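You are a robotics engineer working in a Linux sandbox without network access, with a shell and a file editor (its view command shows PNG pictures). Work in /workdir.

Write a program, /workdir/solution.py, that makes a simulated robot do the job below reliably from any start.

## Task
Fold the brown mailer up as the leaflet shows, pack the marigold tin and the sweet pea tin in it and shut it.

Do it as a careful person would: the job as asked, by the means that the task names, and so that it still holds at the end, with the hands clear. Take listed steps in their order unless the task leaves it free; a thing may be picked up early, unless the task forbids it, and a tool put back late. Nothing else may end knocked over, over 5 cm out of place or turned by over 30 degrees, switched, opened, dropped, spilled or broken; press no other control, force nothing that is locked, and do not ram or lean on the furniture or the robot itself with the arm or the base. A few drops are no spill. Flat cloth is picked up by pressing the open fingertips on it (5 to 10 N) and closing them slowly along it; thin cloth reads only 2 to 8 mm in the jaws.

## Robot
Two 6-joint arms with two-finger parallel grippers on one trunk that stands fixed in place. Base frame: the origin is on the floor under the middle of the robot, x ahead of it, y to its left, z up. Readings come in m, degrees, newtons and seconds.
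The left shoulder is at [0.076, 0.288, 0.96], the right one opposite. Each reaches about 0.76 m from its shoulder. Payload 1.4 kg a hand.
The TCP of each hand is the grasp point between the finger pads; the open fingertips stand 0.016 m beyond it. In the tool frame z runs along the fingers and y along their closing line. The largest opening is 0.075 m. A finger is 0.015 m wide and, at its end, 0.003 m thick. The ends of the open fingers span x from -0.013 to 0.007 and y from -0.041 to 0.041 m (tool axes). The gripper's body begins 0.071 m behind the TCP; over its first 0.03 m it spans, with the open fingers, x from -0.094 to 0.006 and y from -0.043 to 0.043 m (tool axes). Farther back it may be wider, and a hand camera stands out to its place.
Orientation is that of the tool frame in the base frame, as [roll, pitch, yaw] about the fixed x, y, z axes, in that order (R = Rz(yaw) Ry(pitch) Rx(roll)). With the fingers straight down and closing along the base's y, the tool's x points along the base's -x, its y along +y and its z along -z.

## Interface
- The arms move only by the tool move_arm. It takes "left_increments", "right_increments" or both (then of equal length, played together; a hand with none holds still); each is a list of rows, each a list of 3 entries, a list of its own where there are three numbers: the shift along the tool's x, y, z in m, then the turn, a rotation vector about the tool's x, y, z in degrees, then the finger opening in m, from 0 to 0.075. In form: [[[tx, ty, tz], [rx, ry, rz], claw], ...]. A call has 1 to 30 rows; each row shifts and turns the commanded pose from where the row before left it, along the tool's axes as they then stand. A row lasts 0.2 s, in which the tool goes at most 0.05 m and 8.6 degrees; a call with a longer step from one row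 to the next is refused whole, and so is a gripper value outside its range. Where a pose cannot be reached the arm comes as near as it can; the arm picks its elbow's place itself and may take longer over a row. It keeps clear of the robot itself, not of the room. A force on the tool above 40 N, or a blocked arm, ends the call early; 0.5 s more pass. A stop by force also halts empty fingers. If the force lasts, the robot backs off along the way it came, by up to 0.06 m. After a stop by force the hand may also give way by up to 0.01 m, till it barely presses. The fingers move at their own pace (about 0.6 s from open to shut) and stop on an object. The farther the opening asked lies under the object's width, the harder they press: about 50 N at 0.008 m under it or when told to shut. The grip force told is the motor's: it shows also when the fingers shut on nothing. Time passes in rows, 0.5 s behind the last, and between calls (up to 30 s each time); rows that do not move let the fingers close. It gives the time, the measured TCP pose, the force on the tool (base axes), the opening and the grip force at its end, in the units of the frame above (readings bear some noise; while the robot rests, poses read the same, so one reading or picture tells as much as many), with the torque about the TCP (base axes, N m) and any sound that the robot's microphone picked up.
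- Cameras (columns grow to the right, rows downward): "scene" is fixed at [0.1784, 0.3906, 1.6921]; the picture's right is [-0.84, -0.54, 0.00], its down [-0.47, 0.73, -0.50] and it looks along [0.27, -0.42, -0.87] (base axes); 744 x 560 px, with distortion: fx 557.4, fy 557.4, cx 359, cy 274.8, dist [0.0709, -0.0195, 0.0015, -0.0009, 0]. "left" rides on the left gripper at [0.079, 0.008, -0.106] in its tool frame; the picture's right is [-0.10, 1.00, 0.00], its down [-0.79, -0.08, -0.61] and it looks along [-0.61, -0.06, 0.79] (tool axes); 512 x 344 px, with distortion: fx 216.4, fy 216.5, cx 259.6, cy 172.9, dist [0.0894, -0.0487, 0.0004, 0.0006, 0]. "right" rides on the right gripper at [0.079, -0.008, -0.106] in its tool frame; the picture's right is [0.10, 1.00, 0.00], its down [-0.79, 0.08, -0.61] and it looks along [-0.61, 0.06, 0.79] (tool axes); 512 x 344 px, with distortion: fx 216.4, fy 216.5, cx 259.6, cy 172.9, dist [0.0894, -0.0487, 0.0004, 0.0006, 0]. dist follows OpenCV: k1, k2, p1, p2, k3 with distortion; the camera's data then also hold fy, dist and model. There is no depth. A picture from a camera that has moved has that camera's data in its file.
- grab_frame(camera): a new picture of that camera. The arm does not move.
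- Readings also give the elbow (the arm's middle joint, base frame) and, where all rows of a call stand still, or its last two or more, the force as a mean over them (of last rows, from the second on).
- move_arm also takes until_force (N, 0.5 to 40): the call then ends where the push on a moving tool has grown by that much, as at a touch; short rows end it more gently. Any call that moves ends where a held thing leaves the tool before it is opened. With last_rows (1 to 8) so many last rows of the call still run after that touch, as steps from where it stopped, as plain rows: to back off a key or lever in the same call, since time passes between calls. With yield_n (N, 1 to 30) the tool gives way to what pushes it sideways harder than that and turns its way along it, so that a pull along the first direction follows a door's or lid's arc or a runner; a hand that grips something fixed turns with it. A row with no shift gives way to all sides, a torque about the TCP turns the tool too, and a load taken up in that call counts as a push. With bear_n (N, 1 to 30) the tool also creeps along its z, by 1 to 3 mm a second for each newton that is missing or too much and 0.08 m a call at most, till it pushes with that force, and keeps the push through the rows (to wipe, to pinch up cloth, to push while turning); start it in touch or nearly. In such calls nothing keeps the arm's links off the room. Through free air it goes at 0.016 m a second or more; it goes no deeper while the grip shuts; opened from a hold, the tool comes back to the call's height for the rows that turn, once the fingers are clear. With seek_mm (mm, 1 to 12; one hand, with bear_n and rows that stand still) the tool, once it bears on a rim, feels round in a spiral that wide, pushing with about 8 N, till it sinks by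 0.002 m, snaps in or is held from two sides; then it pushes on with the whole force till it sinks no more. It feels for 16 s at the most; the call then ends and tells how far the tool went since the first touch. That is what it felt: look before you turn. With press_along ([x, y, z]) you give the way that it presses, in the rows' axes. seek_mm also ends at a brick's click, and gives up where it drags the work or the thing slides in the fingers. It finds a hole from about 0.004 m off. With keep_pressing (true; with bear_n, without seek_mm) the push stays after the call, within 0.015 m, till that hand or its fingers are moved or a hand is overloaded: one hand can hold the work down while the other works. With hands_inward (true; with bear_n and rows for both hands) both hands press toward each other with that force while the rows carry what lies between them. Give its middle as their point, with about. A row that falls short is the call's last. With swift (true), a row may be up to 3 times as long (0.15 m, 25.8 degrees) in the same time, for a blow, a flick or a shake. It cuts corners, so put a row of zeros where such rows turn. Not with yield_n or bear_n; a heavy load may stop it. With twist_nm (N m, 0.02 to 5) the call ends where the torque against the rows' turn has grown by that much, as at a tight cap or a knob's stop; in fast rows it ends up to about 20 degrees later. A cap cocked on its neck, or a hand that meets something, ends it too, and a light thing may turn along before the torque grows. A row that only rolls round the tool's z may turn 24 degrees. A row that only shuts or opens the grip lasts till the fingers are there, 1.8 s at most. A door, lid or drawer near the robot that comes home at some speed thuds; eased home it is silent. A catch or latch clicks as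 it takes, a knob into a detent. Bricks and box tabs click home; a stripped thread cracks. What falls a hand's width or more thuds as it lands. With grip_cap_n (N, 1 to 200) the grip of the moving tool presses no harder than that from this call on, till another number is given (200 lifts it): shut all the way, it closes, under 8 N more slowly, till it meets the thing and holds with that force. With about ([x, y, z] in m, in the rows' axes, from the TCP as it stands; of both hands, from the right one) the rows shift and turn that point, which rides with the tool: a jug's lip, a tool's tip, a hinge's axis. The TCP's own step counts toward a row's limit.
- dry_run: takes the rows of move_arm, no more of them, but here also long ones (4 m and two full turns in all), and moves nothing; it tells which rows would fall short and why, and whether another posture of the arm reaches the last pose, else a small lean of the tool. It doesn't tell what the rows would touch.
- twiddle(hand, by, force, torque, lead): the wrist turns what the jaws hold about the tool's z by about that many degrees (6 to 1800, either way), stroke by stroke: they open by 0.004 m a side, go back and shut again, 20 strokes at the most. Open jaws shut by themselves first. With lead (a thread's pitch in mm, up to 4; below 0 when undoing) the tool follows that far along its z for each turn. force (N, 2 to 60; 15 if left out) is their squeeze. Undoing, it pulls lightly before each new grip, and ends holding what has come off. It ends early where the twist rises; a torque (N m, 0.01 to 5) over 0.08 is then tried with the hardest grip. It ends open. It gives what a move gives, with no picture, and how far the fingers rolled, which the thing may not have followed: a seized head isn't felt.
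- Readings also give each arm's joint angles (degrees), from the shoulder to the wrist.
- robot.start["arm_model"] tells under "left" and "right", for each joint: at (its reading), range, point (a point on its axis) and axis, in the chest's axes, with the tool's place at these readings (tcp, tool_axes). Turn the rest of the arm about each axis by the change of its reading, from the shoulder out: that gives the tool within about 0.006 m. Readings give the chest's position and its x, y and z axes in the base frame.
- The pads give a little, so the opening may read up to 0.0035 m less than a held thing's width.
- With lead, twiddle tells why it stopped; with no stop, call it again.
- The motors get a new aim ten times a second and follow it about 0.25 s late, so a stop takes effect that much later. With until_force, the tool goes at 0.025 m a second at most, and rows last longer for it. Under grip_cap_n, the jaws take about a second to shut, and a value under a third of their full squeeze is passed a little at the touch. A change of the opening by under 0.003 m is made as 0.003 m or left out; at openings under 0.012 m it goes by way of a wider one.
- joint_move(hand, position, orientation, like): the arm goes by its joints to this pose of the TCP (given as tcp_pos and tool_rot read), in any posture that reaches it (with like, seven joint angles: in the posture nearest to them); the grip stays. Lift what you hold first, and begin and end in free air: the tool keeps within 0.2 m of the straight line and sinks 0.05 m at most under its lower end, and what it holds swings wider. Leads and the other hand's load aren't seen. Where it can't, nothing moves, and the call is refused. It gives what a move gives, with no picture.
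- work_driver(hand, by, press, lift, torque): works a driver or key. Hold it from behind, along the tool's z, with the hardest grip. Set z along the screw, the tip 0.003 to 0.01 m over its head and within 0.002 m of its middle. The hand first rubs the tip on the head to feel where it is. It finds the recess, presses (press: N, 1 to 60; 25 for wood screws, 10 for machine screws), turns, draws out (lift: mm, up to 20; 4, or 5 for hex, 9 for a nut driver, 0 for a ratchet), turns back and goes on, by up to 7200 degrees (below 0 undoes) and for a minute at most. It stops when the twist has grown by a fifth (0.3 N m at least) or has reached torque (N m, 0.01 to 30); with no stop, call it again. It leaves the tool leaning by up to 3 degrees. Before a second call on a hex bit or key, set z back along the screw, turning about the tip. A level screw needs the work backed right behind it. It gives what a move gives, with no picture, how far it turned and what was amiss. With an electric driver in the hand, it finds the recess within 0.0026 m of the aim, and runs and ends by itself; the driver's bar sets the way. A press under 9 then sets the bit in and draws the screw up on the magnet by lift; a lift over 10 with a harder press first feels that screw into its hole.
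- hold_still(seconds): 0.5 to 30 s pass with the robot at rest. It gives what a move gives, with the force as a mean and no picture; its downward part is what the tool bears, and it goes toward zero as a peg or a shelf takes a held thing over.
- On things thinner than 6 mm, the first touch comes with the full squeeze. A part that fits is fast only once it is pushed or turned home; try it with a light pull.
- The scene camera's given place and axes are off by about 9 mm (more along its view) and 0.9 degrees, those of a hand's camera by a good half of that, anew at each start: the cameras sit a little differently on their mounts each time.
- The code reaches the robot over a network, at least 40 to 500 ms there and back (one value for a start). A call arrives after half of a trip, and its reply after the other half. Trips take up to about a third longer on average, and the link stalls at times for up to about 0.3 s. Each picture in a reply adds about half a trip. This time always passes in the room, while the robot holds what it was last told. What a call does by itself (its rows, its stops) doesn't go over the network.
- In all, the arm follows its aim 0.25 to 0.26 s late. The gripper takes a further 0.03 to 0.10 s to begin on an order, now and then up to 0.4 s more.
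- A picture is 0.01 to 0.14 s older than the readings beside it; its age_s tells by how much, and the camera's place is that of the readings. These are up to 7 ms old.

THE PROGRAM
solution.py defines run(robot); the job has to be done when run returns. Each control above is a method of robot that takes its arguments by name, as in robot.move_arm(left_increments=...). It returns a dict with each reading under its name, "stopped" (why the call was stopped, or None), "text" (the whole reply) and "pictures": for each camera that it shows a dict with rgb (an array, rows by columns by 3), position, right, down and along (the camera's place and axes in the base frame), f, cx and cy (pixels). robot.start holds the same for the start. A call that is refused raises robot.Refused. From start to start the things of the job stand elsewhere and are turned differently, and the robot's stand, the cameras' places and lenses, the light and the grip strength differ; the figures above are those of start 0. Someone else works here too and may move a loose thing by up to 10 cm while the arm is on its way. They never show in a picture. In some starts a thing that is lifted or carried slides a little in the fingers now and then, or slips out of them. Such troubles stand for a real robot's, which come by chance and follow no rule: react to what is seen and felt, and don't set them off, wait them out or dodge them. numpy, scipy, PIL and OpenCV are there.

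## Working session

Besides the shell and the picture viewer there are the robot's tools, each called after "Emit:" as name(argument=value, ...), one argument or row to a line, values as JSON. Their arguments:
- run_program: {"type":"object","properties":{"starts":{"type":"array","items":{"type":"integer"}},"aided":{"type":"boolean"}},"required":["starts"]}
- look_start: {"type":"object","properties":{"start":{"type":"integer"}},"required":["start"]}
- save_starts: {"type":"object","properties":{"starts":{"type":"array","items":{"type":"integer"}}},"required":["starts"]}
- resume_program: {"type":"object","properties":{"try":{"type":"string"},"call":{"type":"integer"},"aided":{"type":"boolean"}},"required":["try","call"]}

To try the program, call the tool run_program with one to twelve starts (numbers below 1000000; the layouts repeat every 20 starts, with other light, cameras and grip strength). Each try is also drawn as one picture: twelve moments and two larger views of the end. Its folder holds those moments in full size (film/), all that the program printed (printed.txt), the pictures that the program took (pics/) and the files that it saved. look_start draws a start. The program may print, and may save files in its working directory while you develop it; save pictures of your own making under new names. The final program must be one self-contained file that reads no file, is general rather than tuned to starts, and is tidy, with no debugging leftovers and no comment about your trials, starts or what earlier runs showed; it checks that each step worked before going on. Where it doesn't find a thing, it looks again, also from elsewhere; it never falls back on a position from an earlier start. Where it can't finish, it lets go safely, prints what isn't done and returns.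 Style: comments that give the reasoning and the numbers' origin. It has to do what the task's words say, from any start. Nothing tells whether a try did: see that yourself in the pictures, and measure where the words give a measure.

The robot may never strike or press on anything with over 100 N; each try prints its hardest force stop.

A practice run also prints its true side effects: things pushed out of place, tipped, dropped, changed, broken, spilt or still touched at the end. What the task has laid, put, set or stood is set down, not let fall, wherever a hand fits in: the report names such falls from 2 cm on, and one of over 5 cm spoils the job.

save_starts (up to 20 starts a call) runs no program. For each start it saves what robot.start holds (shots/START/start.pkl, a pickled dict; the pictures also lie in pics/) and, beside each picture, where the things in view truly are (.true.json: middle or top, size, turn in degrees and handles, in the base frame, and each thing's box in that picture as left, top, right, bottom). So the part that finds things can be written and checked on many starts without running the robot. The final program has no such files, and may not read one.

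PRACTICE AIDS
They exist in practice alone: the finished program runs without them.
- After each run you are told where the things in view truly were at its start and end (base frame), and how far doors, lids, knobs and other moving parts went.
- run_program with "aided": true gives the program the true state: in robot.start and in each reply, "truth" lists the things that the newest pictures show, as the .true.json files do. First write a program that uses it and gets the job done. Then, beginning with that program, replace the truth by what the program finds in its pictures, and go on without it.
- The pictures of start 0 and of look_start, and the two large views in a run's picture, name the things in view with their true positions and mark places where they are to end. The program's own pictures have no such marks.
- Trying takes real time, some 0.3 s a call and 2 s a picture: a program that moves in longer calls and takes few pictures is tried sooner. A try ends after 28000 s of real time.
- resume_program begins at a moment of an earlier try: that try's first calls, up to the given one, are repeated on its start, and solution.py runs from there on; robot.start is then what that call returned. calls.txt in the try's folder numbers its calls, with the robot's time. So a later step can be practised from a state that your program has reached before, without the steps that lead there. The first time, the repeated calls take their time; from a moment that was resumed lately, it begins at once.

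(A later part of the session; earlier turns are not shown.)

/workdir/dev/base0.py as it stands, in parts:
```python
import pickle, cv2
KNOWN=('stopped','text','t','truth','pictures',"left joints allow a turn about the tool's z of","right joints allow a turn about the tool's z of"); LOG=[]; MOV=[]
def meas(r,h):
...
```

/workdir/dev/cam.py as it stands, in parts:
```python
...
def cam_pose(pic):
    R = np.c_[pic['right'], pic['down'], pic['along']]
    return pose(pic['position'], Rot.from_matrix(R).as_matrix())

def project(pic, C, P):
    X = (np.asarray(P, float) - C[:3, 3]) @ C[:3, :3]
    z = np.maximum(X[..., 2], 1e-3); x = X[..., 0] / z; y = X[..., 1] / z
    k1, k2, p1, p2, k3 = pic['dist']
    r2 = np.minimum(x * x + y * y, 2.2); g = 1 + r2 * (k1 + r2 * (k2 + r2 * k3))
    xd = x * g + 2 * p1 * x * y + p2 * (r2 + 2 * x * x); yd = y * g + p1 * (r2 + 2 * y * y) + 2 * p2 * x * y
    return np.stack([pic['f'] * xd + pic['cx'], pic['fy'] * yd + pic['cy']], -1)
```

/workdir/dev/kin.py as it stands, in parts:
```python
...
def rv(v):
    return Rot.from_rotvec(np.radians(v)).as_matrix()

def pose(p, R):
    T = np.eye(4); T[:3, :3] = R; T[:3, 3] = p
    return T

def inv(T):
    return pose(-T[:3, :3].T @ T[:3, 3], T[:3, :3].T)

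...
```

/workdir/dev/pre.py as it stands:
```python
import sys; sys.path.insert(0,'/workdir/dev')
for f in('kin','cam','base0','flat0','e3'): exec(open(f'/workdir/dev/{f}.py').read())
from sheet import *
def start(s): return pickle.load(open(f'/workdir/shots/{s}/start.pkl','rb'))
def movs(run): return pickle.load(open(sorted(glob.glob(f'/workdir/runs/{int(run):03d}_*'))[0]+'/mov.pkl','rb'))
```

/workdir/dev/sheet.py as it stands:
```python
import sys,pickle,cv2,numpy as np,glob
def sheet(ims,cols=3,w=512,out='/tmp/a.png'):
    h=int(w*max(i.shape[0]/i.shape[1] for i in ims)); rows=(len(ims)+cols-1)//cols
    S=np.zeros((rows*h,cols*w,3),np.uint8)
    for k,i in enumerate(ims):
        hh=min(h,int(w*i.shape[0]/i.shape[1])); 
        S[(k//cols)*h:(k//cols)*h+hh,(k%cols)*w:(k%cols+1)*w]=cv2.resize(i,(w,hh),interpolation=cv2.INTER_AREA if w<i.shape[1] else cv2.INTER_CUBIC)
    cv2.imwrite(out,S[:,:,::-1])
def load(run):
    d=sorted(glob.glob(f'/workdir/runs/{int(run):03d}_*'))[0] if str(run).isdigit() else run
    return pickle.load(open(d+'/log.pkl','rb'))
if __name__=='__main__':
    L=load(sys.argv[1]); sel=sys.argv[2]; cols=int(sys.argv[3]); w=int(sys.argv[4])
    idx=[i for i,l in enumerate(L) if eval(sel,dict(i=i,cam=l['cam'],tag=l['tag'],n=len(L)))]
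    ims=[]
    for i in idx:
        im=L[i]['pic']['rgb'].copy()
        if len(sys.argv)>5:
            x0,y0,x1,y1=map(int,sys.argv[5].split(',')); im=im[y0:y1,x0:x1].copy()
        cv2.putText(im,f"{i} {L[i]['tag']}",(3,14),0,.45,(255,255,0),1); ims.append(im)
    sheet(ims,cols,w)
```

View /workdir/start0/pics/000_scene.png

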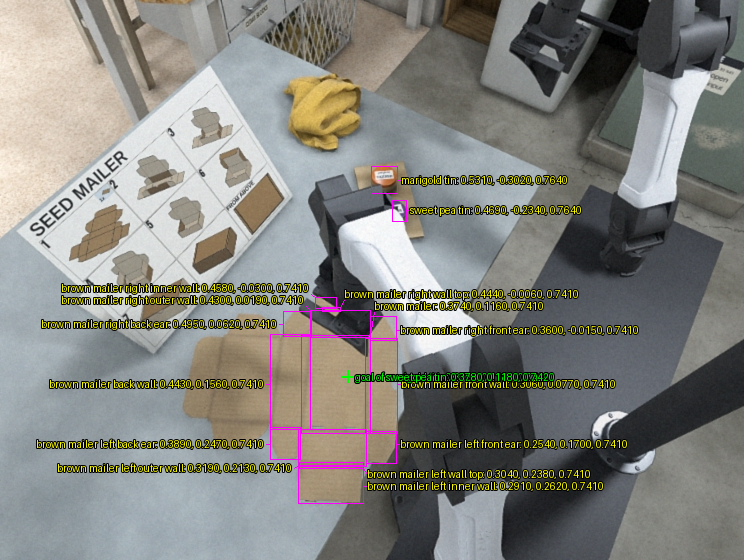

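```bash
cd /workdir; ls runs/014_start17 runs/014_start17/film runs/015_start17; cat shots/17/pics/*scene*.true.json 2>/dev/null | head -c 5000; ls shots/17 shots/17/*
```

```text
runs/014_start17:
calls.txt
film
film.png
log.pkl
mov.pkl
pics
printed.txt
solution.py

runs/014_start17/film:
00_0s.png
01_18s.png
02_29s.png
03_48s.png
04_66s.png
05_82s.png
06_93s.png
07_112s.png
08_133s.png
09_157s.png
10_176s.png
11_199s.png

runs/015_start17:
calls.txt
film
film.png
log.pkl
map.txt
mov.pkl
pics
printed.txt
solution.py
{"time_s": 0.0, "things": [{"name": "brown mailer", "centre": [0.356, 0.076, 0.741], "size": [0.171, 0.107, 0.002], "yaw": -77.0, "tilt": 0, "foot_top_z": [0.74, 0.742], "box": [367, 325, 470, 416]}, {"name": "marigold tin", "centre": [0.4, -0.254, 0.764], "size": [0.053, 0.053, 0.026], "yaw": -82.0, "tilt": 0, "foot_top_z": [0.751, 0.777], "box": [379, 229, 408, 246]}, {"name": "brown mailer inside", "top": [0.36, 0.076, 0.742], "size": [0.132, 0.081], "yaw": -77.0}, {"name": "sweet pea tin", "centre": [0.49, -0.235, 0.764], "size": [0.053, 0.053, 0.026], "yaw": -74.0, "tilt": 0, "foot_top_z": [0.751, 0.777], "box": [328, 223, 358, 250]}, {"name": "brown mailer front wall", "centre": [0.279, 0.058, 0.741], "moves": "turns", "axis": [-0.23, 0.97, 0.0], "pivot": [0.304, 0.063, 0.741], "now": 0.0, "shut_open": [90.0, 0.0], "box": [438, 322, 507, 407]}, {"name": "brown mailer left front ear", "centre": [0.256, 0.162, 0.741], "handles": [[0.256, 0.18, 0.741]], "moves": "turns", "axis": [0.97, 0.23, 0.0], "pivot": [0.259, 0.139, 0.741], "now": -0.0, "shut_open": [90.0, 0.0], "box": [471, 402, 512, 435]}, {"name": "brown mailer left outer wall", "centre": [0.331, 0.185, 0.741], "moves": "turns", "axis": [0.97, 0.23, 0.0], "pivot": [0.337, 0.159, 0.741], "now": -0.0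, "shut_open": [90.0, 0.0], "box": [388, 406, 482, 448]}, {"name": "brown mailer left wall top", "centre": [0.324, 0.212, 0.741], "moves": "turns", "axis": [0.97, 0.23, 0.0], "pivot": [0.325, 0.21, 0.741], "now": 0.0, "shut_open": [90.0, 0.0], "box": [398, 437, 481, 451]}, {"name": "brown mailer back wall", "centre": [0.434, 0.094, 0.741], "moves": "turns", "axis": [0.23, -0.97, 0.0], "pivot": [0.408, 0.088, 0.741], "now": -0.0, "shut_open": [90.0, 0.0], "box": [333, 333, 388, 420]}, {"name": "brown mailer left back ear", "centre": [0.408, 0.197, 0.741], "handles": [[0.4, 0.214, 0.741]], "moves": "turns", "axis": [0.97, 0.23, 0.0], "pivot": [0.415, 0.175, 0.741], "now": 0.0, "shut_open": [90.0, 0.0], "box": [349, 415, 393, 448]}, {"name": "brown mailer right front ear", "centre": [0.304, -0.046, 0.741], "handles": [[0.312, -0.063, 0.741]], "moves": "turns", "axis": [-0.97, -0.23, 0.0], "pivot": [0.297, -0.024, 0.741], "now": -0.0, "shut_open": [90.0, 0.0], "box": [432, 304, 470, 326]}, {"name": "brown mailer right outer wall", "centre": [0.381, -0.034, 0.741], "moves": "turns", "axis": [-0.97, -0.23, 0.0], "pivot": [0.376, -0.008, 0.741], "now": -0.0, "shut_open": [90.0, 0.0], "box": [362, 304, 438, 331]}, {"name": "brown mailer left inner wall", "centre": [0.318, 0.239, 0.741], "handles": [[0.314, 0.257, 0.741]], "moves": "turns", "axis": [0.97, 0.23, 0.0], "pivot": [0.324, 0.214, 0.741], "now": 0.0, "shut_open": [90.0, 0.0], "box": [398, 440, 491, 486]}, {"name": "seed tin board", "centre": [0.445, -0.244, 0.745], "size": [0.11, 0.2, 0.011], "yaw": -78.0, "tilt": 0, "foot_top_z": [0.74, 0.751], "box": [311, 225, 429, 265]}, {"name": "brown mailer right wall top", "centre": [0.388, -0.061, 0.741], "moves": "turns", "axis": [-0.97, -0.23, 0.0], "pivot": [0.387, -0.059, 0.741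], "now": 0.0, "shut_open": [90.0, 0.0], "box": [364, 303, 428, 311]}, {"name": "brown mailer right back ear", "centre": [0.456, -0.011, 0.741], "handles": [[0.456, -0.029, 0.741]], "moves": "turns", "axis": [-0.97, -0.23, 0.0], "pivot": [0.453, 0.012, 0.741], "now": 0.0, "shut_open": [90.0, 0.0], "box": [334, 313, 366, 335]}]}shots/17/start.pkl

shots/17:
pics
start.pkl

shots/17/pics:
000_left.json
000_left.png
000_left.true.json
000_right.json
000_right.png
000_right.true.json
000_scene.json
000_scene.png
000_scene.true.json
```

```bash
cd /workdir; cat > /tmp/t.py <<'E'
exec(open('/workdir/dev/pre.py').read())
import json
names=set()
for s in range(20):
    th={}
    for f in glob.glob(f'shots/{s}/pics/*.true.json'):
        for t in json.load(open(f))['things']: th[t['name']]=t
    names|=set(th)
    m=th['brown mailer']; M=pose([m['centre'][0],m['centre'][1],.74],rv([0,0,m['yaw']]))
    out=[s,m['centre'][:2],m['yaw']]
    for n,t in th.items():
        if 'mailer' in n and 'leaflet' not in n or 'tin' in n and 'board' not in n: continue
        if 'centre' in t: out.append((n[-8:],np.round((inv(M)@np.r_[t['centre'],1])[:2]*1e3).tolist(),t.get('yaw',0)-m['yaw']))
    print(*out)
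print(names)
# top-down rectified scene pictures
ims=[]
for s in range(20):
    p=start(s)['pictures']['scene']; C=cam_pose(p)
    xs=np.linspace(1.0,-.1,275); ys=np.linspace(.8,-.6,350)
    X,Y=np.meshgrid(xs,ys,indexing='ij'); P=np.stack([X,Y,np.full_like(X,.74)],-1)
    uv=project(p,C,P).astype(np.float32); im=cv2.remap(p['rgb'],uv[...,0],uv[...,1],cv2.INTER_LINEAR)
    f=lambda x,y:(int((.8-y)*250),int((1-x)*250))
    for y in(.3,-.3): cv2.circle(im,f(.06,y),4,(255,0,0),-1); cv2.circle(im,f(.06,y),int(.53*250),(255,0,0),1)
    cv2.drawMarker(im,f(.37,.03),(0,255,0),0,10,2)
    cv2.putText(im,str(s),(3,16),0,.6,(255,255,0),2); ims.append(im)
sheet(ims,5,350)
E
python3 /tmp/t.py
```

```text
0 [0.374, 0.116] -60.0
1 [0.205, 0.174] -76.0 ('in board', [267.0, 20.0], -16.0)
2 [0.29, 0.258] -86.0
3 [0.391, 0.16] -121.0
4 [0.36, 0.143] -116.0
5 [0.336, 0.158] -87.0
6 [0.439, 0.224] -109.0
7 [0.374, 0.243] -101.0
8 [0.313, 0.146] -103.0
9 [0.31, 0.165] -95.0
10 [0.247, 0.114] -80.0 ('in board', [312.0, 2.0], 13.0)
11 [0.338, 0.143] -93.0
12 [0.324, -0.018] -109.0 ('in board', [213.0, 160.0], -28.0)
13 [0.329, 0.071] -116.0 ('in board', [212.0, 154.0], 73.0)
14 [0.326, 0.211] -87.0
15 [0.392, 0.082] -122.0
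16 [0.371, 0.231] -61.0
17 [0.356, 0.076] -77.0 ('in board', [332.0, 15.0], -1.0)
18 [0.259, 0.19] -73.0 ('in board', [385.0, 7.0], -53.0)
19 [0.475, 0.219] -94.0 ('in board', [359.0, 107.0], 91.0)
{'sweet pea tin', 'brown mailer left lid wing', 'brown mailer lid', 'brown mailer front wall', 'brown mailer left front ear', 'brown mailer left outer wall', 'brown mailer left back ear', 'brown mailer right back ear', 'brown mailer right lid wing', 'brown mailer left inner wall', 'brown mailer back wall', 'brown mailer inside', 'seed tin board', 'brown mailer right wall top', 'marigold tin', 'brown mailer right front ear', 'brown mailer left wall top', 'brown mailer', 'brown mailer tuck flap', 'brown mailer right inner wall', 'brown mailer right outer wall'}
```

View /tmp/a.png

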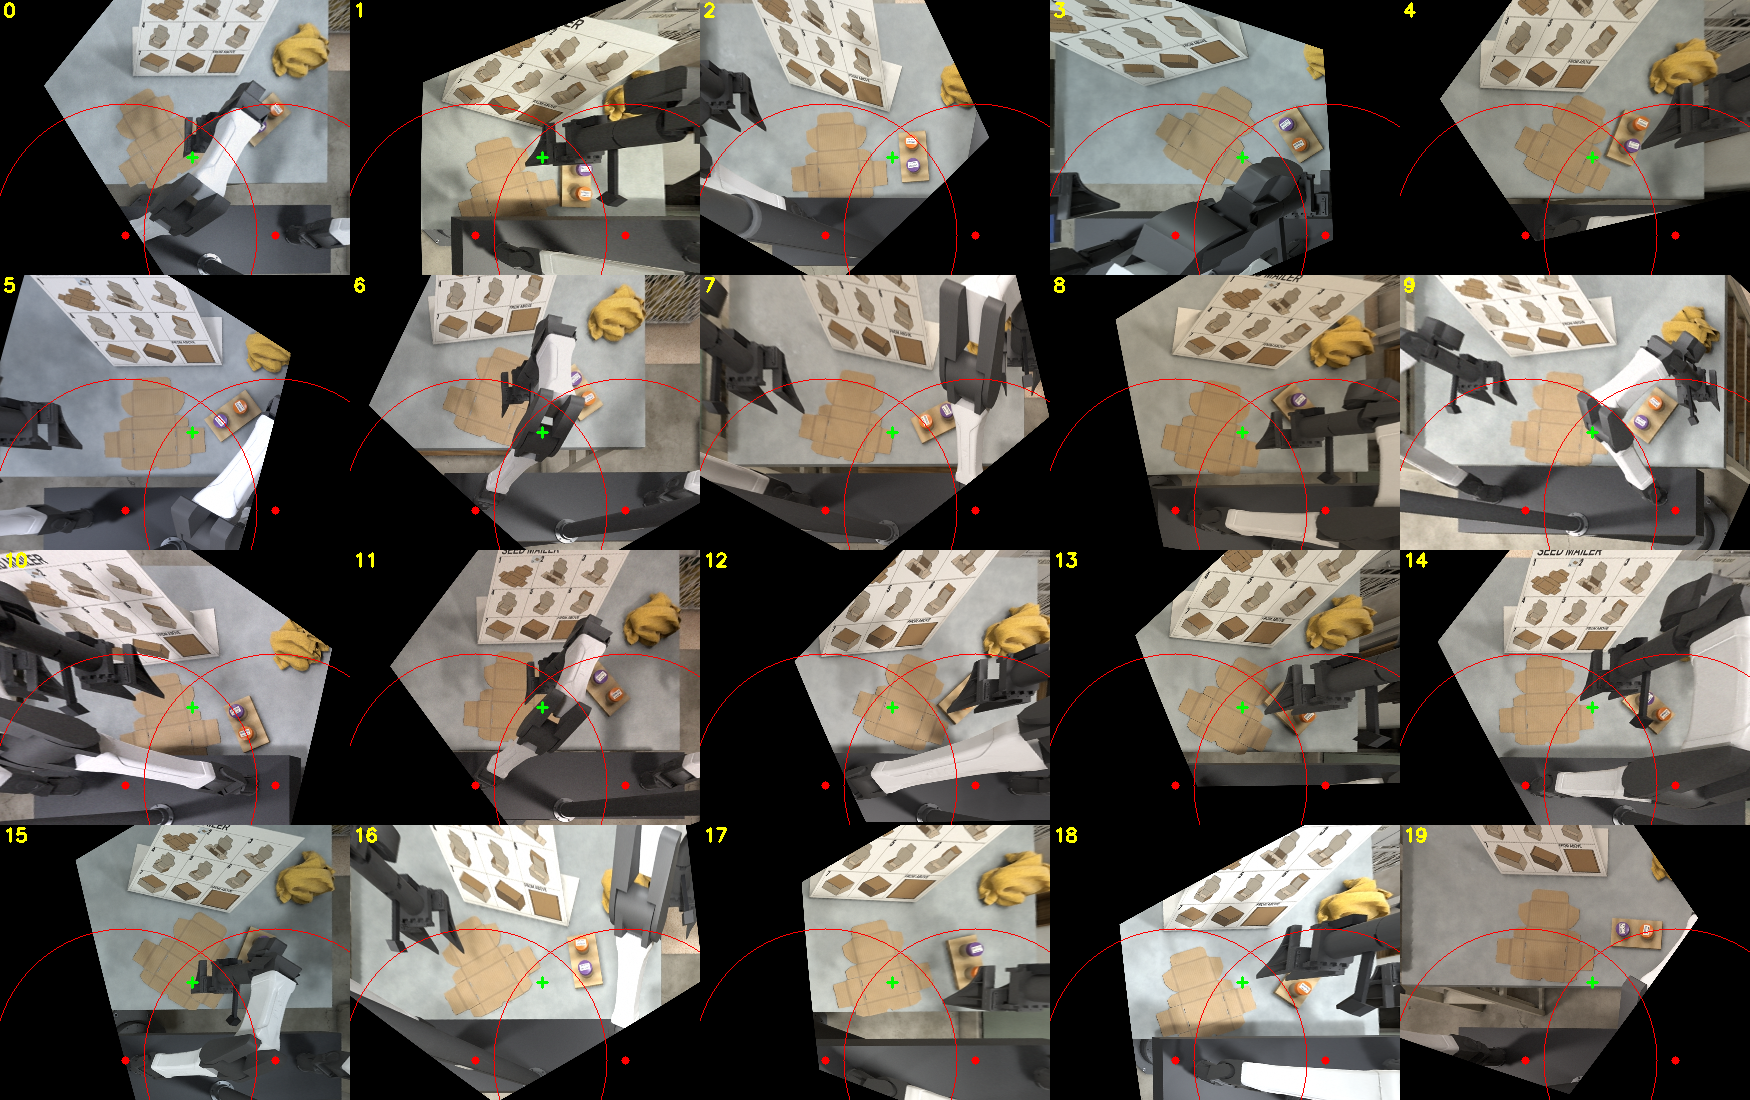

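```bash
cd /workdir; cat > /tmp/t.py <<'E'
exec(open('/workdir/dev/pre.py').read())
s=start(17); print([k for k in s]); print(s['text'][:200]); print({k:v for k,v in s['pictures']['left'].items() if k!='rgb'})
print(s['arm_model']['left'])
E
python3 /tmp/t.py; sed -n 1,12p runs/014_start17/calls.txt | cut -c1-200; ls runs/014_start17/pics | head -5; du -sh runs
```

```text
['stopped', 'text', 't', 'left_tcp_pos', 'left_tool_rot', 'left_wrist_force', 'left_torque', 'left_opening', 'left_grasp_force', 'left_joint angles', 'left_elbow', 'right_tcp_pos', 'right_tool_rot', 'right_wrist_force', 'right_torque', 'right_opening', 'right_grasp_force', 'right_joint angles', 'right_elbow', 'chest position', 'chest axes', 'pictures', 'arm_model']
t: 0.0
left_tcp_pos: [0.3162, 0.0993, 0.9531]
left_tool_rot: [-179.9, -0.5, 179.6]
left_wrist_force: [-0.2, 0.4, -0.8]
left_torque: [0.02, 0.0, 0.0]
left_opening: 0.0749
left_grasp_force: 0.0
left_joi
{'position': array([0.2, 0.1, 1.1]), 'right': array([ 0.1,  1. , -0. ]), 'down': array([ 0.8, -0.1,  0.6]), 'along': array([ 0.6, -0.1, -0.8]), 'f': 216.4, 'cx': 259.6, 'cy': 172.9, 'fy': 216.5, 'dist': array([ 0.1, -0. ,  0. ,  0. ,  0. ]), 'model': 'radial', 'age_s': 0.071}
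{'at': [33.66, 20.12, 0.0, 86.99, 73.23, 89.64, 33.33], 'range': [[-148.0, 173.0], [-88.0, 118.0], [0.0, 0.0], [2.0, 175.0], [-88.0, 88.0], [2.0, 178.0], [-118.0, 118.0]], 'point': [[0.06, 0.3, -0.0409], [0.0766, 0.2889, 0.0], [0.0766, 0.2889, 0.0], [0.1522, 0.2386, 0.2479], [0.3618, 0.099, 0.2332], [0.3943, 0.0774, 0.1589], [0.3612, 0.0992, 0.1239]], 'axis': [[0.0, 0.0, -1.0], [0.5542, 0.8324, 0.0], [0.0, 0.0, 0.0], [0.5542, 0.8324, 0.0], [0.5542, 0.8324, 0.0], [0.8324, -0.5542, -0.006], [0.0085, 0.002, 1.0]], 'slides': [False, False, False, False, False, False, False], 'tcp': [0.3161, 0.0992, -0.0068], 'tool_axes': [[-0.9999, 0.0058, 0.0085], [0.0058, 1.0, -0.002], [-0.0085, -0.002, -1.0]]}
1 1.8 s move_arm
2 3.7 s move_arm
3 5.2 s move_arm
4 6.8 s move_arm
5 8.5 s move_arm
6 10.0 s move_arm
7 11.5 s move_arm
8 13.2 s move_arm
9 14.7 s move_arm
10 16.2 s move_arm
11 17.9 s move_arm
12 19.4 s move_arm
000_left.json
000_left.png
000_right.json
000_right.png
000_scene.json
267M	runs
```

```bash
mkdir -p /workdir/src && cd /workdir/src && cat > a_geom.py <<'E'
import cv2
import numpy as np
from scipy.ndimage import map_coordinates
from scipy.optimize import least_squares
from scipy.spatial.transform import Rotation

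# All lengths are in mm and all angles in degrees; the robot's metres are converted where they come in.
X, Y, Z = np.eye(3)


class Trouble(Exception):
    """A step did not work out."""


def vec(*parts):
    return np.array(parts, float)


def unit(v):
    v = np.asarray(v, float)
    return v / np.linalg.norm(v)


def sin(angle):
    return np.sin(np.radians(angle))


def cos(angle):
    return np.cos(np.radians(angle))


def turn(axis, angle):
    """Rotation matrix about a unit axis."""
    x, y, z = axis
    c, s = cos(angle), sin(angle)
    k = 1 - c
    return np.array([[c + x * x * k, x * y * k - z * s, x * z * k + y * s],
                     [y * x * k + z * s, c + y * y * k, y * z * k - x * s],
                     [z * x * k - y * s, z * y * k + x * s, c + z * z * k]])


def from_rotvec(v):
    angle = np.linalg.norm(v)
    return turn(np.asarray(v) / angle, angle) if angle > 1e-12 else np.eye(3)


def to_rotvec(R):
    return Rotation.from_matrix(R).as_rotvec(degrees=True)


def pose(position, R=np.eye(3)):
    T = np.eye(4)
    T[:3, :3], T[:3, 3] = R, position
    return T


def inverse(T):
    return pose(-T[:3, :3].T @ T[:3, 3], T[:3, :3].T)


def apply(T, points):
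    return np.asarray(points, float) @ T[:3, :3].T + T[:3, 3]


def nudge(T, six):
    """The pose shifted and turned about its own origin, both along the outer axes."""
    return pose(T[:3, 3] + six[:3], from_rotvec(six[3:]) @ T[:3, :3])


def difference(A, B):
    """The nudge that takes pose A to pose B."""
    return np.r_[B[:3, 3] - A[:3, 3], to_rotvec(B[:3, :3] @ A[:3, :3].T)]


def pieces(A, B, step, swing):
    """Into how many pieces the way from A to B must be cut to keep within a step and a swing."""
    d = difference(A, B)
    return max(1, int(np.ceil(max(np.linalg.norm(d[:3]) / step, np.linalg.norm(d[3:]) / swing) - 1e-6)))


E
cat > b_arm.py <<'E'
JOINTS = [0, 1, 3, 4, 5, 6]     # the third of the seven readings is a dummy without range


class Chain:
    """An arm's kinematics, from the model that the robot hands over."""

    def __init__(self, start, hand):
        model = start["arm_model"][hand]
        chest = pose(1000 * np.array(start["chest position"]), np.array(start["chest axes"]).T)
        self.home = np.array(model["at"])[JOINTS]
        self.limits = np.array(model["range"])[JOINTS]
        self.points = apply(chest, 1000 * np.array(model["point"])[JOINTS])
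        self.axes = np.array([unit(chest[:3, :3] @ a) for a in np.array(model["axis"])[JOINTS]])
        axes = Rotation.from_matrix(chest[:3, :3] @ np.array(model["tool_axes"]).T).as_matrix()
        self.tool = pose(apply(chest, 1000 * np.array(model["tcp"])), axes)

    def links(self, q):
        """The tool's pose, and a point and the direction of each joint's axis."""
        R, p, points, axes = np.eye(3), np.zeros(3), [], []
        for point, axis, angle in zip(self.points, self.axes, q - self.home):
            points.append(R @ point + p)
            axes.append(R @ axis)
            R = R @ turn(axis, angle)
            p = points[-1] - R @ point
        return pose(p, R) @ self.tool, np.array(points), np.array(axes)

    def forward(self, q):
        return self.links(q)[0]

    def jacobian(self, q):
        """The tool's pose, and its shift (mm) and turn (degrees) per degree of each joint."""
        T, points, axes = self.links(q)
        return T, np.vstack([np.radians(np.cross(axes, T[:3, 3] - points)).T, axes.T])

    def solve(self, goal, q):
        """Joint angles for a pose, and by how much they miss it (a degree counts as 3 mm)."""
        weight = vec(1, 1, 1, 3, 3, 3)
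        for _ in range(50):
            T, J = self.jacobian(q)
            miss = difference(T, goal) * weight
            if np.linalg.norm(miss) < 0.02:
                break
            J = J * weight[:, None]
            step = np.linalg.solve(J.T @ J + 0.005 * np.eye(6), J.T @ miss)
            q = np.clip(q + step * min(1, 20 / abs(step).max()), *self.limits.T)
        return q, np.linalg.norm(miss)


class Arm:
    """One arm, moved by where its fingers truly are.

    Each joint is a spring behind a dead band of friction. So the command leads every joint by that
    dead band in the way it has to go, and further by the wind-up that a wanted push takes.
    """

    STIFFNESS = np.radians(vec(80, 80, 80, 10, 10, 10))     # N m per degree: read torque over lag

    def __init__(self, robot, hand):
        self.robot, self.hand = robot, hand
        self.chain = Chain(robot.start, hand)
        self.offset = np.zeros(6)       # true joint angles less the read ones
        self.read(robot.start)
        self.command = self.chain.forward(self.q)
        self.aim = self.q.copy()
        self.way = np.zeros(6)
        self.lead = {way: way * vec(0.2, 0.7, 0.5, 0.3, 0.35, 0.4) for way in (-1, 1)}
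        self.push = np.zeros(3)
        self.opening = 75.0

    def read(self, reply):
        get = lambda name: np.array(reply[f"{self.hand}_{name}"], float)
        told = pose(1000 * get("tcp_pos"), Rotation.from_euler("xyz", get("tool_rot"), degrees=True).as_matrix())
        self.q = self.chain.solve(told, get("joint angles")[JOINTS])[0]     # finer than the joints' readings
        self.told = told
        self.force, self.torque = get("wrist_force"), get("torque")
        self.gap, self.grip = 1000 * float(get("opening")), float(get("grasp_force"))

    def pose(self):
        return self.chain.forward(self.q + self.offset)

    def goal(self):
        return self.chain.forward(self.aim + self.offset)

    def joints_for(self, T, near):
        q, miss = self.chain.solve(T, near + self.offset)
        return q - self.offset, miss

    def command_for(self, q, push):
        lead = np.where(self.way > 0, self.lead[1], self.lead[-1]) * abs(self.way)
        T, J = self.chain.jacobian(q)
        wrench = np.r_[push, np.cross(16 * T[:3, 2], push) / 1000]      # the push acts at the fingertips
        torque = np.degrees(J[:3].T) @ wrench[:3] / 1000 + J[3:].T @ wrench[3:]
        return self.chain.forward(q + lead + torque / self.STIFFNESS)

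    def rows_to(self, command, opening):
        """Rows from the last command to this one, within the 50 mm and 8.6 degrees that a row may have."""
        rows, first = [], self.command
        count = pieces(first, command, 45, 8)
        for k in range(1, count + 1):
            T = nudge(first, difference(first, command) * k / count)
            step = inverse(self.command) @ T
            rows.append([(step[:3, 3] / 1000).tolist(), to_rotvec(step[:3, :3]).tolist(), opening / 1000])
            self.command = T
        return rows

    def move(self, path, opening=None, push=(0, 0, 0), step=30, swing=7, free=False, **options):
        """Follows poses in rows of at most `step` and `swing`; `opening` may hold one value per pose."""
        path = [path] if isinstance(path, np.ndarray) else path
        openings = np.broadcast_to(self.opening if opening is None else opening, len(path))
        rows, last, before = [], self.goal(), self.q
        for T, gap in zip(path, openings):
            count = max(pieces(last, T, step, swing), int(np.linalg.norm(push - self.push) / 3))
            for k in range(1, count + 1):
                q, miss = self.joints_for(nudge(last, difference(last, T) * k / count), self.aim)
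                if miss > 2:
                    raise Trouble(f"the {self.hand} arm cannot reach its place")
                self.way = np.where(abs(q - self.aim) > 0.03, np.sign(q - self.aim), self.way)
                self.aim = q
                between = float(self.opening + (gap - self.opening) * k / count)
                rows += self.rows_to(self.command_for(q, self.push + (push - self.push) * k / count), between)
            last, self.opening, self.push = T, float(gap), np.array(push, float)
        self.send(rows, options)
        if free:
            self.learn(before)

    def send(self, rows, options):
        for k in range(0, len(rows), 30):
            reply = self.robot.move_arm(**{f"{self.hand}_increments": rows[k:k + 30]}, **options)
            self.read(reply)
            halts = [reply["stopped"]] + [text for key, text in reply.items() if "out of reach" in key]
            if any(halts):
                raise Trouble(f"the {self.hand} arm stopped: {[text for text in halts if text]}")

    def learn(self, before):
        """After a move through free air, what a joint trails its command by is its dead band."""
        lag = self.chain.solve(self.command, self.q)[0] - self.q
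        for k in np.nonzero((self.q - before) * self.way > 0.1)[0]:
            self.lead[int(self.way[k])][k] += 0.6 * (lag[k] - self.lead[int(self.way[k])][k])

    def settle(self, tolerance=0.8):
        """In free air, leads the joints that are still off the rest of their way."""
        for _ in range(4):
            miss = difference(self.pose(), self.goal())
            if np.linalg.norm(miss[:3]) < tolerance and np.linalg.norm(miss[3:]) < tolerance / 2:
                return
            before, off = self.q, self.aim - self.q
            self.way = np.where(abs(off) > 0.04, np.sign(off), 0)
            self.send(self.rows_to(self.command_for(self.aim, self.push), self.opening), {})
            lag = self.chain.solve(self.command, self.q)[0] - self.q
            for k in np.nonzero(self.way)[0]:
                lead = self.lead[int(self.way[k])]
                lead[k] += 0.8 * (self.aim[k] - self.q[k])


E
cat > x_dev.py <<'E'
import pickle, base64, zlib
np.set_printoptions(precision=1, suppress=True, linewidth=200)
class Spy:
    def __init__(s, robot): s.r=robot; s.start=robot.start; s.Refused=robot.Refused; s.n=0; s.log=[]; s.pics=[]; s.truth={}; s.arms={}; s.note(robot.start); s.tag=''
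    def note(s, r):
        s.now={t['name'].replace('brown mailer ',''):t for t in r.get('truth') or []}; s.truth.update(s.now)
    def __getattr__(s, name):
        f=getattr(s.r,name)
        def g(**kw):
            r=f(**kw); s.n+=1; s.note(r)
            if name=='grab_frame':
                s.pics.append(dict(cam=kw['camera'],tag=s.tag,n=s.n,pic=r['pictures'][kw['camera']],truth=dict(s.truth),fresh=list(s.now),arms={h:dict(q=a.q.copy(),told=a.told.copy(),T=a.pose(),gap=a.gap,mount=getattr(a,'mount',None)) for h,a in s.arms.items()}))
            elif name!='dry_run':
                s.log.append(dict(n=s.n,name=name,kw={k:v for k,v in kw.items() if 'incr' not in k},hand=[k[:-11] for k in kw if 'incr' in k],cmd={h:a.command.copy() for h,a in s.arms.items()},aim={h:a.aim.copy() for h,a in s.arms.items()},way={h:a.way.copy() for h,a in s.arms.items()},r={k:v for k,v in r.items() if k not in('truth','text','pictures')}))
            return r
        return g
    def angles(s):
        return ' '.join('%s=%.0f'%(''.join(w[0] for w in n.split()),t['now']) for n,t in s.now.items() if 'now' in t and abs(t['now'])>.5)
    def box(s):
        m=s.truth['brown mailer']; return pose([m['centre'][0]*1e3,m['centre'][1]*1e3,740],turn(Z,m['yaw']))
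    def save(s):
        pickle.dump(s.pics,open('log.pkl','wb')); pickle.dump(s.log,open('mov.pkl','wb'))
E
cat > t1.py <<'E'
def hand(yaw=0, lean=(0,0)):
    return from_rotvec([-lean[1],lean[0],0])@turn(Z,yaw)@np.diag([-1.,1,-1])
def run(robot):
    R=Spy(robot); A={h:Arm(R,h) for h in('left','right')}; R.arms=A
    rng=np.random.default_rng(0)
    try:
      for h,a in A.items():
        s=1 if h=='left' else -1
        T=pose([340,s*200,900],hand())
        r=R.joint_move(hand=h,position=[.34,s*.2,.9],orientation=[180,0,180]); a.read(r); a.command=T; a.aim=a.chain.solve(T,a.q)[0]
        print('jm',a.aim-a.q)
        for k in range(10):
            T=pose([340+rng.uniform(-40,40),s*130+rng.uniform(-60,60),830+rng.uniform(-20,20)],hand(rng.uniform(-70,70)*(k>3),rng.uniform(-15,15,2)))
            n=R.n; a.move(T,free=True); e=difference(a.pose(),T); a.settle(); e2=difference(a.pose(),T)
            print(h,e,e2,R.n-n,end=' ')
            es=[]
            for d in([0,0,-5],[5,0,0],[0,5,0],[-5,0,5]):
                T=nudge(T,np.r_[d,0,0,0]); a.move(T,free=True,step=3); es.append(np.linalg.norm(difference(a.pose(),T)[:3]))
            print(np.array(es))
        print(np.round(a.lead[1]*100),np.round(a.lead[-1]*100))
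        a.move(pose([300,s*350,900],hand()),free=True)
    finally: R.save()
E
cat > /workdir/mk.sh <<'E'
#!/bin/bash
cd /workdir/src; cat "$@" > ../solution.py
E
/workdir/mk.sh a_geom.py b_arm.py x_dev.py t1.py
```

```text
(no output)
```

Emit:
run_program(
  starts=[17],
  aided=true,
)

```text
start 17: the program crashed; ended at 146 s after 121 calls; force stops 0; side effects: none; picture: runs/016_start17/film.png
truly, at the start (base frame, m): brown mailer middle [0.356, 0.076, 0.741], turned -77.0 degrees; marigold tin middle [0.4, -0.254, 0.764], turned -82.0 degrees; brown mailer inside top [0.36, 0.076, 0.742], turned -77.0 degrees; sweet pea tin middle [0.49, -0.235, 0.764], turned -74.0 degrees; brown mailer front wall middle [0.279, 0.058, 0.741], turned to 0.0 degrees (shut 90.0, open 0.0); brown mailer left front ear middle [0.256, 0.162, 0.741], turned to -0.0 degrees (shut 90.0, open 0.0); brown mailer left outer wall middle [0.331, 0.185, 0.741], turned to -0.0 degrees (shut 90.0, open 0.0); brown mailer left wall top middle [0.324, 0.212, 0.741], turned to 0.0 degrees (shut 90.0, open 0.0); brown mailer back wall middle [0.434, 0.094, 0.741], turned to -0.0 degrees (shut 90.0, open 0.0); brown mailer left back ear middle [0.408, 0.197, 0.741], turned to 0.0 degrees (shut 90.0, open 0.0); brown mailer right front ear middle [0.304, -0.046, 0.741], turned to -0.0 degrees (shut 90.0, open 0.0); brown mailer right outer wall middle [0.381, -0.034, 0.741], turned to -0.0 degrees (shut 90.0, open 0.0); brown mailer left inner wall middle [0.318, 0.239, 0.741], turned to 0.0 degrees (shut 90.0, open 0.0); seed tin board middle [0.445, -0.244, 0.745], turned -78.0 degrees; brown mailer right wall top middle [0.388, -0.061, 0.741], turned to 0.0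 degrees (shut 90.0, open 0.0); brown mailer right back ear middle [0.456, -0.011, 0.741], turned to 0.0 degrees (shut 90.0, open 0.0)
truly, at the end (base frame, m): brown mailer middle [0.356, 0.076, 0.741], turned -77.0 degrees; marigold tin middle [0.4, -0.254, 0.764], turned -82.0 degrees; brown mailer inside top [0.36, 0.076, 0.742], turned -77.0 degrees; sweet pea tin middle [0.49, -0.235, 0.764], turned -74.0 degrees; brown mailer right inner wall middle [0.394, -0.088, 0.741], turned to 0.0 degrees (shut 90.0, open 0.0); brown mailer right wall top middle [0.388, -0.061, 0.741], turned to 0.0 degrees (shut 90.0, open 0.0); brown mailer right outer wall middle [0.381, -0.034, 0.741], turned to -0.0 degrees (shut 90.0, open 0.0); brown mailer right front ear middle [0.304, -0.046, 0.741], turned to -0.0 degrees (shut 90.0, open 0.0); brown mailer right back ear middle [0.456, -0.011, 0.741], turned to 0.0 degrees (shut 90.0, open 0.0); brown mailer front wall middle [0.279, 0.058, 0.741], turned to 0.0 degrees (shut 90.0, open 0.0); seed tin board middle [0.445, -0.244, 0.745], turned -78.0 degrees; brown mailer right lid wing middle [0.534, 0.018, 0.741], turned to 0.0 degrees (shut 90.0, open 0.0); brown mailer back wall middle [0.434, 0.094, 0.741], turned to -0.0 degrees (shut 90.0, open 0.0); brown mailer left inner wall middle [0.318, 0.239, 0.741], turned to 0.0 degrees (shut 90.0, open 0.0); brown mailer left wall top middle [0.324, 0.212, 0.741], turned to 0.0 degrees (shut 90.0, open 0.0); brown mailer left outer wall middle [0.331, 0.185, 0.741], turned to -0.0 degrees (shut 90.0, open 0.0)
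truly, parts that move: brown mailer front wall turns from 90 (shut) to 0 (open) degrees: 0 at the start, 0 to 0 on the way, 0 at the end; brown mailer left front ear turns from 90 (shut) to 0 (open) degrees: -0 at the start, -0 to -0 on the way, -0 at the end; brown mailer left outer wall turns from 90 (shut) to 0 (open) degrees: -0 at the start, -0 to -0 on the way, -0 at the end; brown mailer left wall top turns from 90 (shut) to 0 (open) degrees: 0 at the start, 0 to 0 on the way, 0 at the end; brown mailer back wall turns from 90 (shut) to 0 (open) degrees: -0 at the start, -0 to -0 on the way, -0 at the end; brown mailer left back ear turns from 90 (shut) to 0 (open) degrees: 0 at the start, 0 to 0 on the way, 0 at the end; brown mailer right front ear turns from 90 (shut) to 0 (open) degrees: -0 at the start, -0 to -0 on the way, -0 at the end; brown mailer right outer wall turns from 90 (shut) to 0 (open) degrees: -0 at the start, -0 to -0 on the way, -0 at the end
jm [-0.3 -0.5  0.4  0.  -0.1 -0.4]
left [-1.7 -0.7  0.9 -0.1  0.  -0. ] [ 0.3 -0.5 -0.3  0.  -0.1 -0. ] 3 [1.4 2.2 0.5 2.3]
left [-0.2 -0.2  0.6 -0.1 -0.1 -0.1] [-0.2 -0.2  0.6 -0.1 -0.1 -0.1] 1 [0.7 1.1 1.8 2.2]
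left [-0.7 -1.2 -0.3 -0.1 -0.1  0.1] [-0.3  0.8 -0.6  0.1  0.1  0.1] 5 [1.8 1.3 1.8 1.6]
left [ 1.2  0.6 -1.6 -0.   0.2  0.2] [ 0.4  0.6  0.1 -0.  -0.1  0. ] 4 [1.4 2.1 1.3 2.3]
left [ 0.3  0.3  0.4  0.1 -0.2  0.1] [ 0.3  0.3  0.4  0.1 -0.2  0.1] 1 [1.7 1.3 1.4 1.2]
left [ 0.8 -0.2  0.8 -0.1 -0.4  0.2] [ 0.8 -0.9  0.1 -0.1 -0.1  0.1] 5 [1.  1.4 0.1 1.6]
left [-0.6  0.4 -1.   0.3  0.3 -0.1] [ 0.6  0.4 -0.  -0.  -0.1  0.1] 2 [0.9 1.6 1.  1.5]
left [-0.1 -0.6 -1.5  0.2 -0.2  0.1] [-1.1 -0.3 -0.8 -0.   0.3 -0.2] 5 [3.4 0.9 3.  1.6]
left [ 0.4  1.1  0.8  0.5  0.2 -0.6] [ 0.  -0.2 -0.1 -0.1 -0.1 -0.1] 5 [1.4 1.7 0.9 0.6]
left [ 1.4 -1.1 -0.4 -0.  -0.2  0. ] [-0.  -0.3  0.5  0.2 -0.  -0. ] 3 [1.2 1.  1.4 2. ]
[25. 57. 27. 38. 26. 28.] [-13. -81. -58.   6. -20.  -3.]
jm [0.2 0.5 0.2 0.1 0.2 0.2]
right [ 1.9 -0.1  0.6  0.1 -0.1  0.2] [-1.   0.6 -0.5  0.   0.2 -0. ] 5 [1.2 2.6 2.  1.8]
right [ 1.8  0.6 -0.5 -0.   0.  -0.2] [ 0.4 -0.1  0.6 -0.  -0.2 -0.1] 5 [1.4 2.1 1.5 2.1]
right [ 0.7 -0.9 -1.6 -0.2  0.4 -0.3] [-0.3  1.3  0.8  0.1  0.1  0.1] 5 [3.5 1.5 0.7 2.7]
right [-0.9  0.3  0.7  0.1  0.1  0.1] [ 0.3 -0.3  0.   0.2  0.1 -0.1] 2 [0.9 1.5 0.8 1.9]
right [ 2.2  1.  -0.8 -0.2 -0.2 -0. ] [-0.4  0.2  0.1  0.  -0.2  0.2] 2 [1.4 1.2 0.5 2.4]
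Traceback (most recent call last):
  File "solution.py", line 270, in run
    n=R.n; a.move(T,free=True); e=difference(a.pose(),T); a.settle(); e2=difference(a.pose(),T)
                                                          ~~~~~~~~^^
  File "solution.py", line 228, in settle
    self.send(self.rows_to(self.command_for(self.aim, self.push), self.opening), {})
    ~~~~~~~~~^^^^^^^^^^^^^^^^^^^^^^^^^^^^^^^^^^^^^^^^^^^^^^^^^^^^^^^^^^^^^^^^^^^^^^^
  File "solution.py", line 212, in send
    raise Trouble(f"the {self.hand} arm stopped: {[text for text in halts if text]}")
<run_path>.Trouble: the right arm stopped: ['row 1 (row 1: joint 4 at its end (1 is at the shoulder); short by 0.009 m and 0.0 degrees)']
```

```bash
cd /workdir; cat > src/pre.py <<'E'
import sys,glob,json; sys.path.insert(0,'/workdir/dev')
for f in sorted(glob.glob('/workdir/src/[a-w]_*.py'))+['/workdir/src/x_dev.py']: exec(compile(open(f).read(),f,'exec'))
from sheet import sheet
def start(s): return pickle.load(open(f'/workdir/shots/{s}/start.pkl','rb'))
def rdir(run): return sorted(glob.glob(f'/workdir/runs/{int(run):03d}_*'))[0] if str(run).isdigit() else sorted(glob.glob(f'/workdir/runs/{run}*'))[0]
def movs(run): return pickle.load(open(rdir(run)+'/mov.pkl','rb'))
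def load(run): return pickle.load(open(rdir(run)+'/log.pkl','rb'))
class Fake:
    def __init__(s,n): s.start=start(n)
E
cat > /tmp/t.py <<'E'
exec(open('/workdir/src/pre.py').read())
np.set_printoptions(precision=2)
L=movs(16); a={h:Arm(Fake(17),h) for h in('left','right')}
pq=None
for l in L[1:34]:
    h=l['hand'][0]; A=a[h]; A.read(l['r']); qc=A.chain.solve(l['cmd'][h],A.q)[0]
    T,J=A.chain.jacobian(A.q); tq=np.degrees(J[:3].T)@A.force/1000+J[3:].T@A.torque
    if pq is not None: print(l['n'],'dq',A.q-pq,'lag',qc-A.q,'tq/k',-tq/A.STIFFNESS)
    pq=A.q
print(L[-1]['r']['right_joint angles'],L[-1]['aim'])
E
python3 /tmp/t.py
```

```text
3 dq [ 0.19 -0.04  0.4  -0.28  0.04  0.19] lag [ 0.27 -1.02  0.5  -0.18 -0.56  0.46] tq/k [ 0.32 -0.05  0.77  5.73 -1.64 -0.03]
4 dq [-0.1  -0.37  0.05  0.27 -0.18 -0.08] lag [ 0.07 -0.9  -0.05  0.22 -0.5   0.05] tq/k [-0.03 -0.27 -0.14  0.4  -0.65 -0.01]
5 dq [ 0.09  0.4   0.4  -0.86 -0.1   0.1 ] lag [-0.01  0.7   0.38 -0.33 -0.37 -0.05] tq/k [ 0.01  0.37  0.19 -0.52  0.21 -0.14]
6 dq [-0.23  0.89 -1.29  0.66  0.02 -0.15] lag [-0.28  0.82 -0.64  0.22 -0.38 -0.6 ] tq/k [-0.46 -0.53 -1.21 -5.82  0.42  0.51]
7 dq [-0.76 -0.09  0.12 -0.04 -0.04 -0.97] lag [-0.21 -0.95  0.51 -0.34 -0.29 -0.43] tq/k [ 0.28  0.03  0.68  4.71 -0.96 -0.39]
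8 dq [ 0.45 -1.66  1.59  0.05 -0.13  0.77] lag [ 0.14 -0.73  0.19  0.26 -0.18  0.08] tq/k [ 0.25  0.15  0.99  6.45 -0.68 -0.09]
9 dq [ 3.39  3.52 -9.95 18.18 24.3   4.98] lag [ 0.23  0.47 -0.27  0.06  0.32  0.12] tq/k [ 0.21 -0.44 -1.58 -9.46 -0.68  1.42]
10 dq [ 0.06  0.11  0.59 -1.    0.03  0.09] lag [ 0.19  0.68  0.35 -0.33  0.26 -0.04] tq/k [ 0.18  0.21  0.12 -0.48 -0.79  0.47]
11 dq [-0.36  1.05 -1.41  0.5   0.06 -0.78] lag [-0.22  0.58 -0.5   0.23  0.28 -0.21] tq/k [-0.01 -0.68 -1.21 -5.48  0.76 -0.03]
12 dq [-0.59 -0.13  0.2  -0.26  0.06 -0.38] lag [-0.24 -1.21  0.84 -0.41  0.39 -0.28] tq/k [-0.19  0.15  0.67  4.59  0.85 -0.77]
13 dq [ 0.27 -2.03  2.22  0.04 -0.02  0.05] lag [ 0.23 -0.8   0.1   0.29  0.32  0.45] tq/k [ 0.22  0.15  0.89  5.99 -0.93 -0.24]
14 dq [  3.47   6.75 -15.23   2.02 -15.5    1.93] lag [ 0.39  0.47 -0.16 -0.11 -0.35  0.42] tq/k [ -0.05  -0.67  -1.9  -11.78  -1.59   1.67]
15 dq [ 0.09 -0.12  0.08 -0.32 -0.02  0.02] lag [ 0.4  -0.92  0.52 -0.34 -0.01  0.56] tq/k [ 0.13 -0.13  0.31  3.26 -0.57  0.18]
16 dq [ 0.15 -0.02  0.42 -0.13  0.08  0.52] lag [ 0.31  0.    0.26  0.16 -0.09  0.23] tq/k [ 0.04  0.31  0.58  3.01  0.12 -0.13]
17 dq [-0.3   0.07 -0.5   0.37 -0.13 -0.29] lag [-0.01 -0.06  0.01 -0.19 -0.29 -0.29] tq/k [-0.21 -0.    0.15  1.27  0.61 -0.6 ]
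18 dq [ 0.28 -0.09  0.15 -0.19 -0.03 -0.  ] lag [ 0.28 -0.89  0.43 -0.36  0.07  0.01] tq/k [ 0.02  0.02  0.24  1.94  0.22 -0.08]
19 dq [ 0.02  0.1   0.71 -1.11  0.09 -0.15] lag [ 0.21  0.82  0.35 -0.15 -0.02  0.16] tq/k [ 0.02  0.47  0.21 -0.96  0.17 -0.24]
20 dq [-0.28  1.39 -1.82  1.02  0.03 -0.13] lag [-0.18  0.48 -0.19 -0.08  0.01 -0.32] tq/k [ -0.56  -0.75  -1.99 -12.32   1.1    0.6 ]
21 dq [-0.77 -0.31  0.33 -0.13  0.19 -0.56] lag [-0.03 -1.21  0.95 -0.44  0.24 -0.34] tq/k [ 0.19  0.61  1.88 12.27  0.84 -1.51]
22 dq [ 0.33 -1.57  2.02 -0.29 -0.12  0.12] lag [ 0.36 -1.24  0.64 -0.25  0.25  0.45] tq/k [ 0.36  0.12  0.86  6.43 -0.91 -0.1 ]
23 dq [ -1.93 -15.91  31.85 -22.63   0.26  -1.68] lag [-0.32 -0.72  0.4  -0.31  0.15 -0.38] tq/k [-0.21  0.36  1.7   9.88  1.87 -1.61]
24 dq [-0.21  0.17  0.09  0.03 -0.13 -0.11] lag [-0.27  0.79 -0.48 -0.04 -0.29 -0.3 ] tq/k [-0.17 -0.05 -0.6  -3.76  0.44 -0.03]
25 dq [-0.13  0.54 -0.24 -0.01  0.16  0.25] lag [-0.18  0.49 -0.52 -0.03 -0.15  0.18] tq/k [-0.08 -0.41 -0.68 -2.88 -0.21  0.73]
26 dq [ 0.19 -0.16 -0.19  0.04 -0.17 -0.09] lag [ 0.22 -0.99 -0.43 -0.07 -0.27 -0.42] tq/k [ 0.15 -0.69 -0.34  1.45 -1.51  0.06]
27 dq [ 0.05  0.51  0.67 -1.57  0.1  -0.04] lag [ 0.08  0.55  0.28  0.23 -0.35 -0.46] tq/k [ 0.05  0.32  0.17 -0.59  0.08 -0.21]
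28 dq [-0.66  1.09 -1.93  1.07 -0.07 -0.47] lag [-0.05  0.28 -0.08 -0.08 -0.27 -0.36] tq/k [-0.26 -0.48 -1.2  -5.94  0.55  0.15]
29 dq [-0.37 -0.84  1.08 -0.16  0.03 -0.77] lag [-0.3  -0.77  0.29  0.03 -0.27 -0.26] tq/k [-0.09  0.15  1.15  7.18  0.61 -0.85]
30 dq [ 0.26 -1.29  0.66  0.26 -0.05  0.08] lag [ 0.14 -0.79  0.56  0.06 -0.23  0.61] tq/k [ 0.26  0.03  0.62  4.42 -1.01  0.05]
31 dq [-4.67 -6.27  0.34  7.36 -0.17 62.95] lag [-0.21 -0.94  0.5  -0.01 -0.09  0.36] tq/k [-0.28 -0.04 -0.08 -0.01  0.81  0.49]
32 dq [-0.1   0.54  0.54 -0.68  0.    0.05] lag [-0.1   0.23  0.5  -0.34  0.02  0.4 ] tq/k [-0.32  0.2  -0.31 -3.09  1.18  0.91]
33 dq [-0.18  0.47 -1.13  0.09  0.01 -0.22] lag [-0.15  0.56 -0.42  0.02  0.03 -0.31] tq/k [-0.16 -0.16 -0.81 -4.85  0.64  0.46]
34 dq [-0.65 -0.07  0.18 -0.05  0.13 -0.54] lag [-0.27 -0.88  0.61 -0.19 -0.06 -0.53] tq/k [-0.06  0.07  0.74  4.86  0.58 -0.93]
[38.0, 65.8, 0.0, 49.5, 84.2, 91.9, -12.6] {'left': array([-10.03,   6.43, 116.28,  57.29,  90.  , -10.01]), 'right': array([ 38.01,  65.8 ,  48.57,  85.46,  91.88, -12.59])}
```

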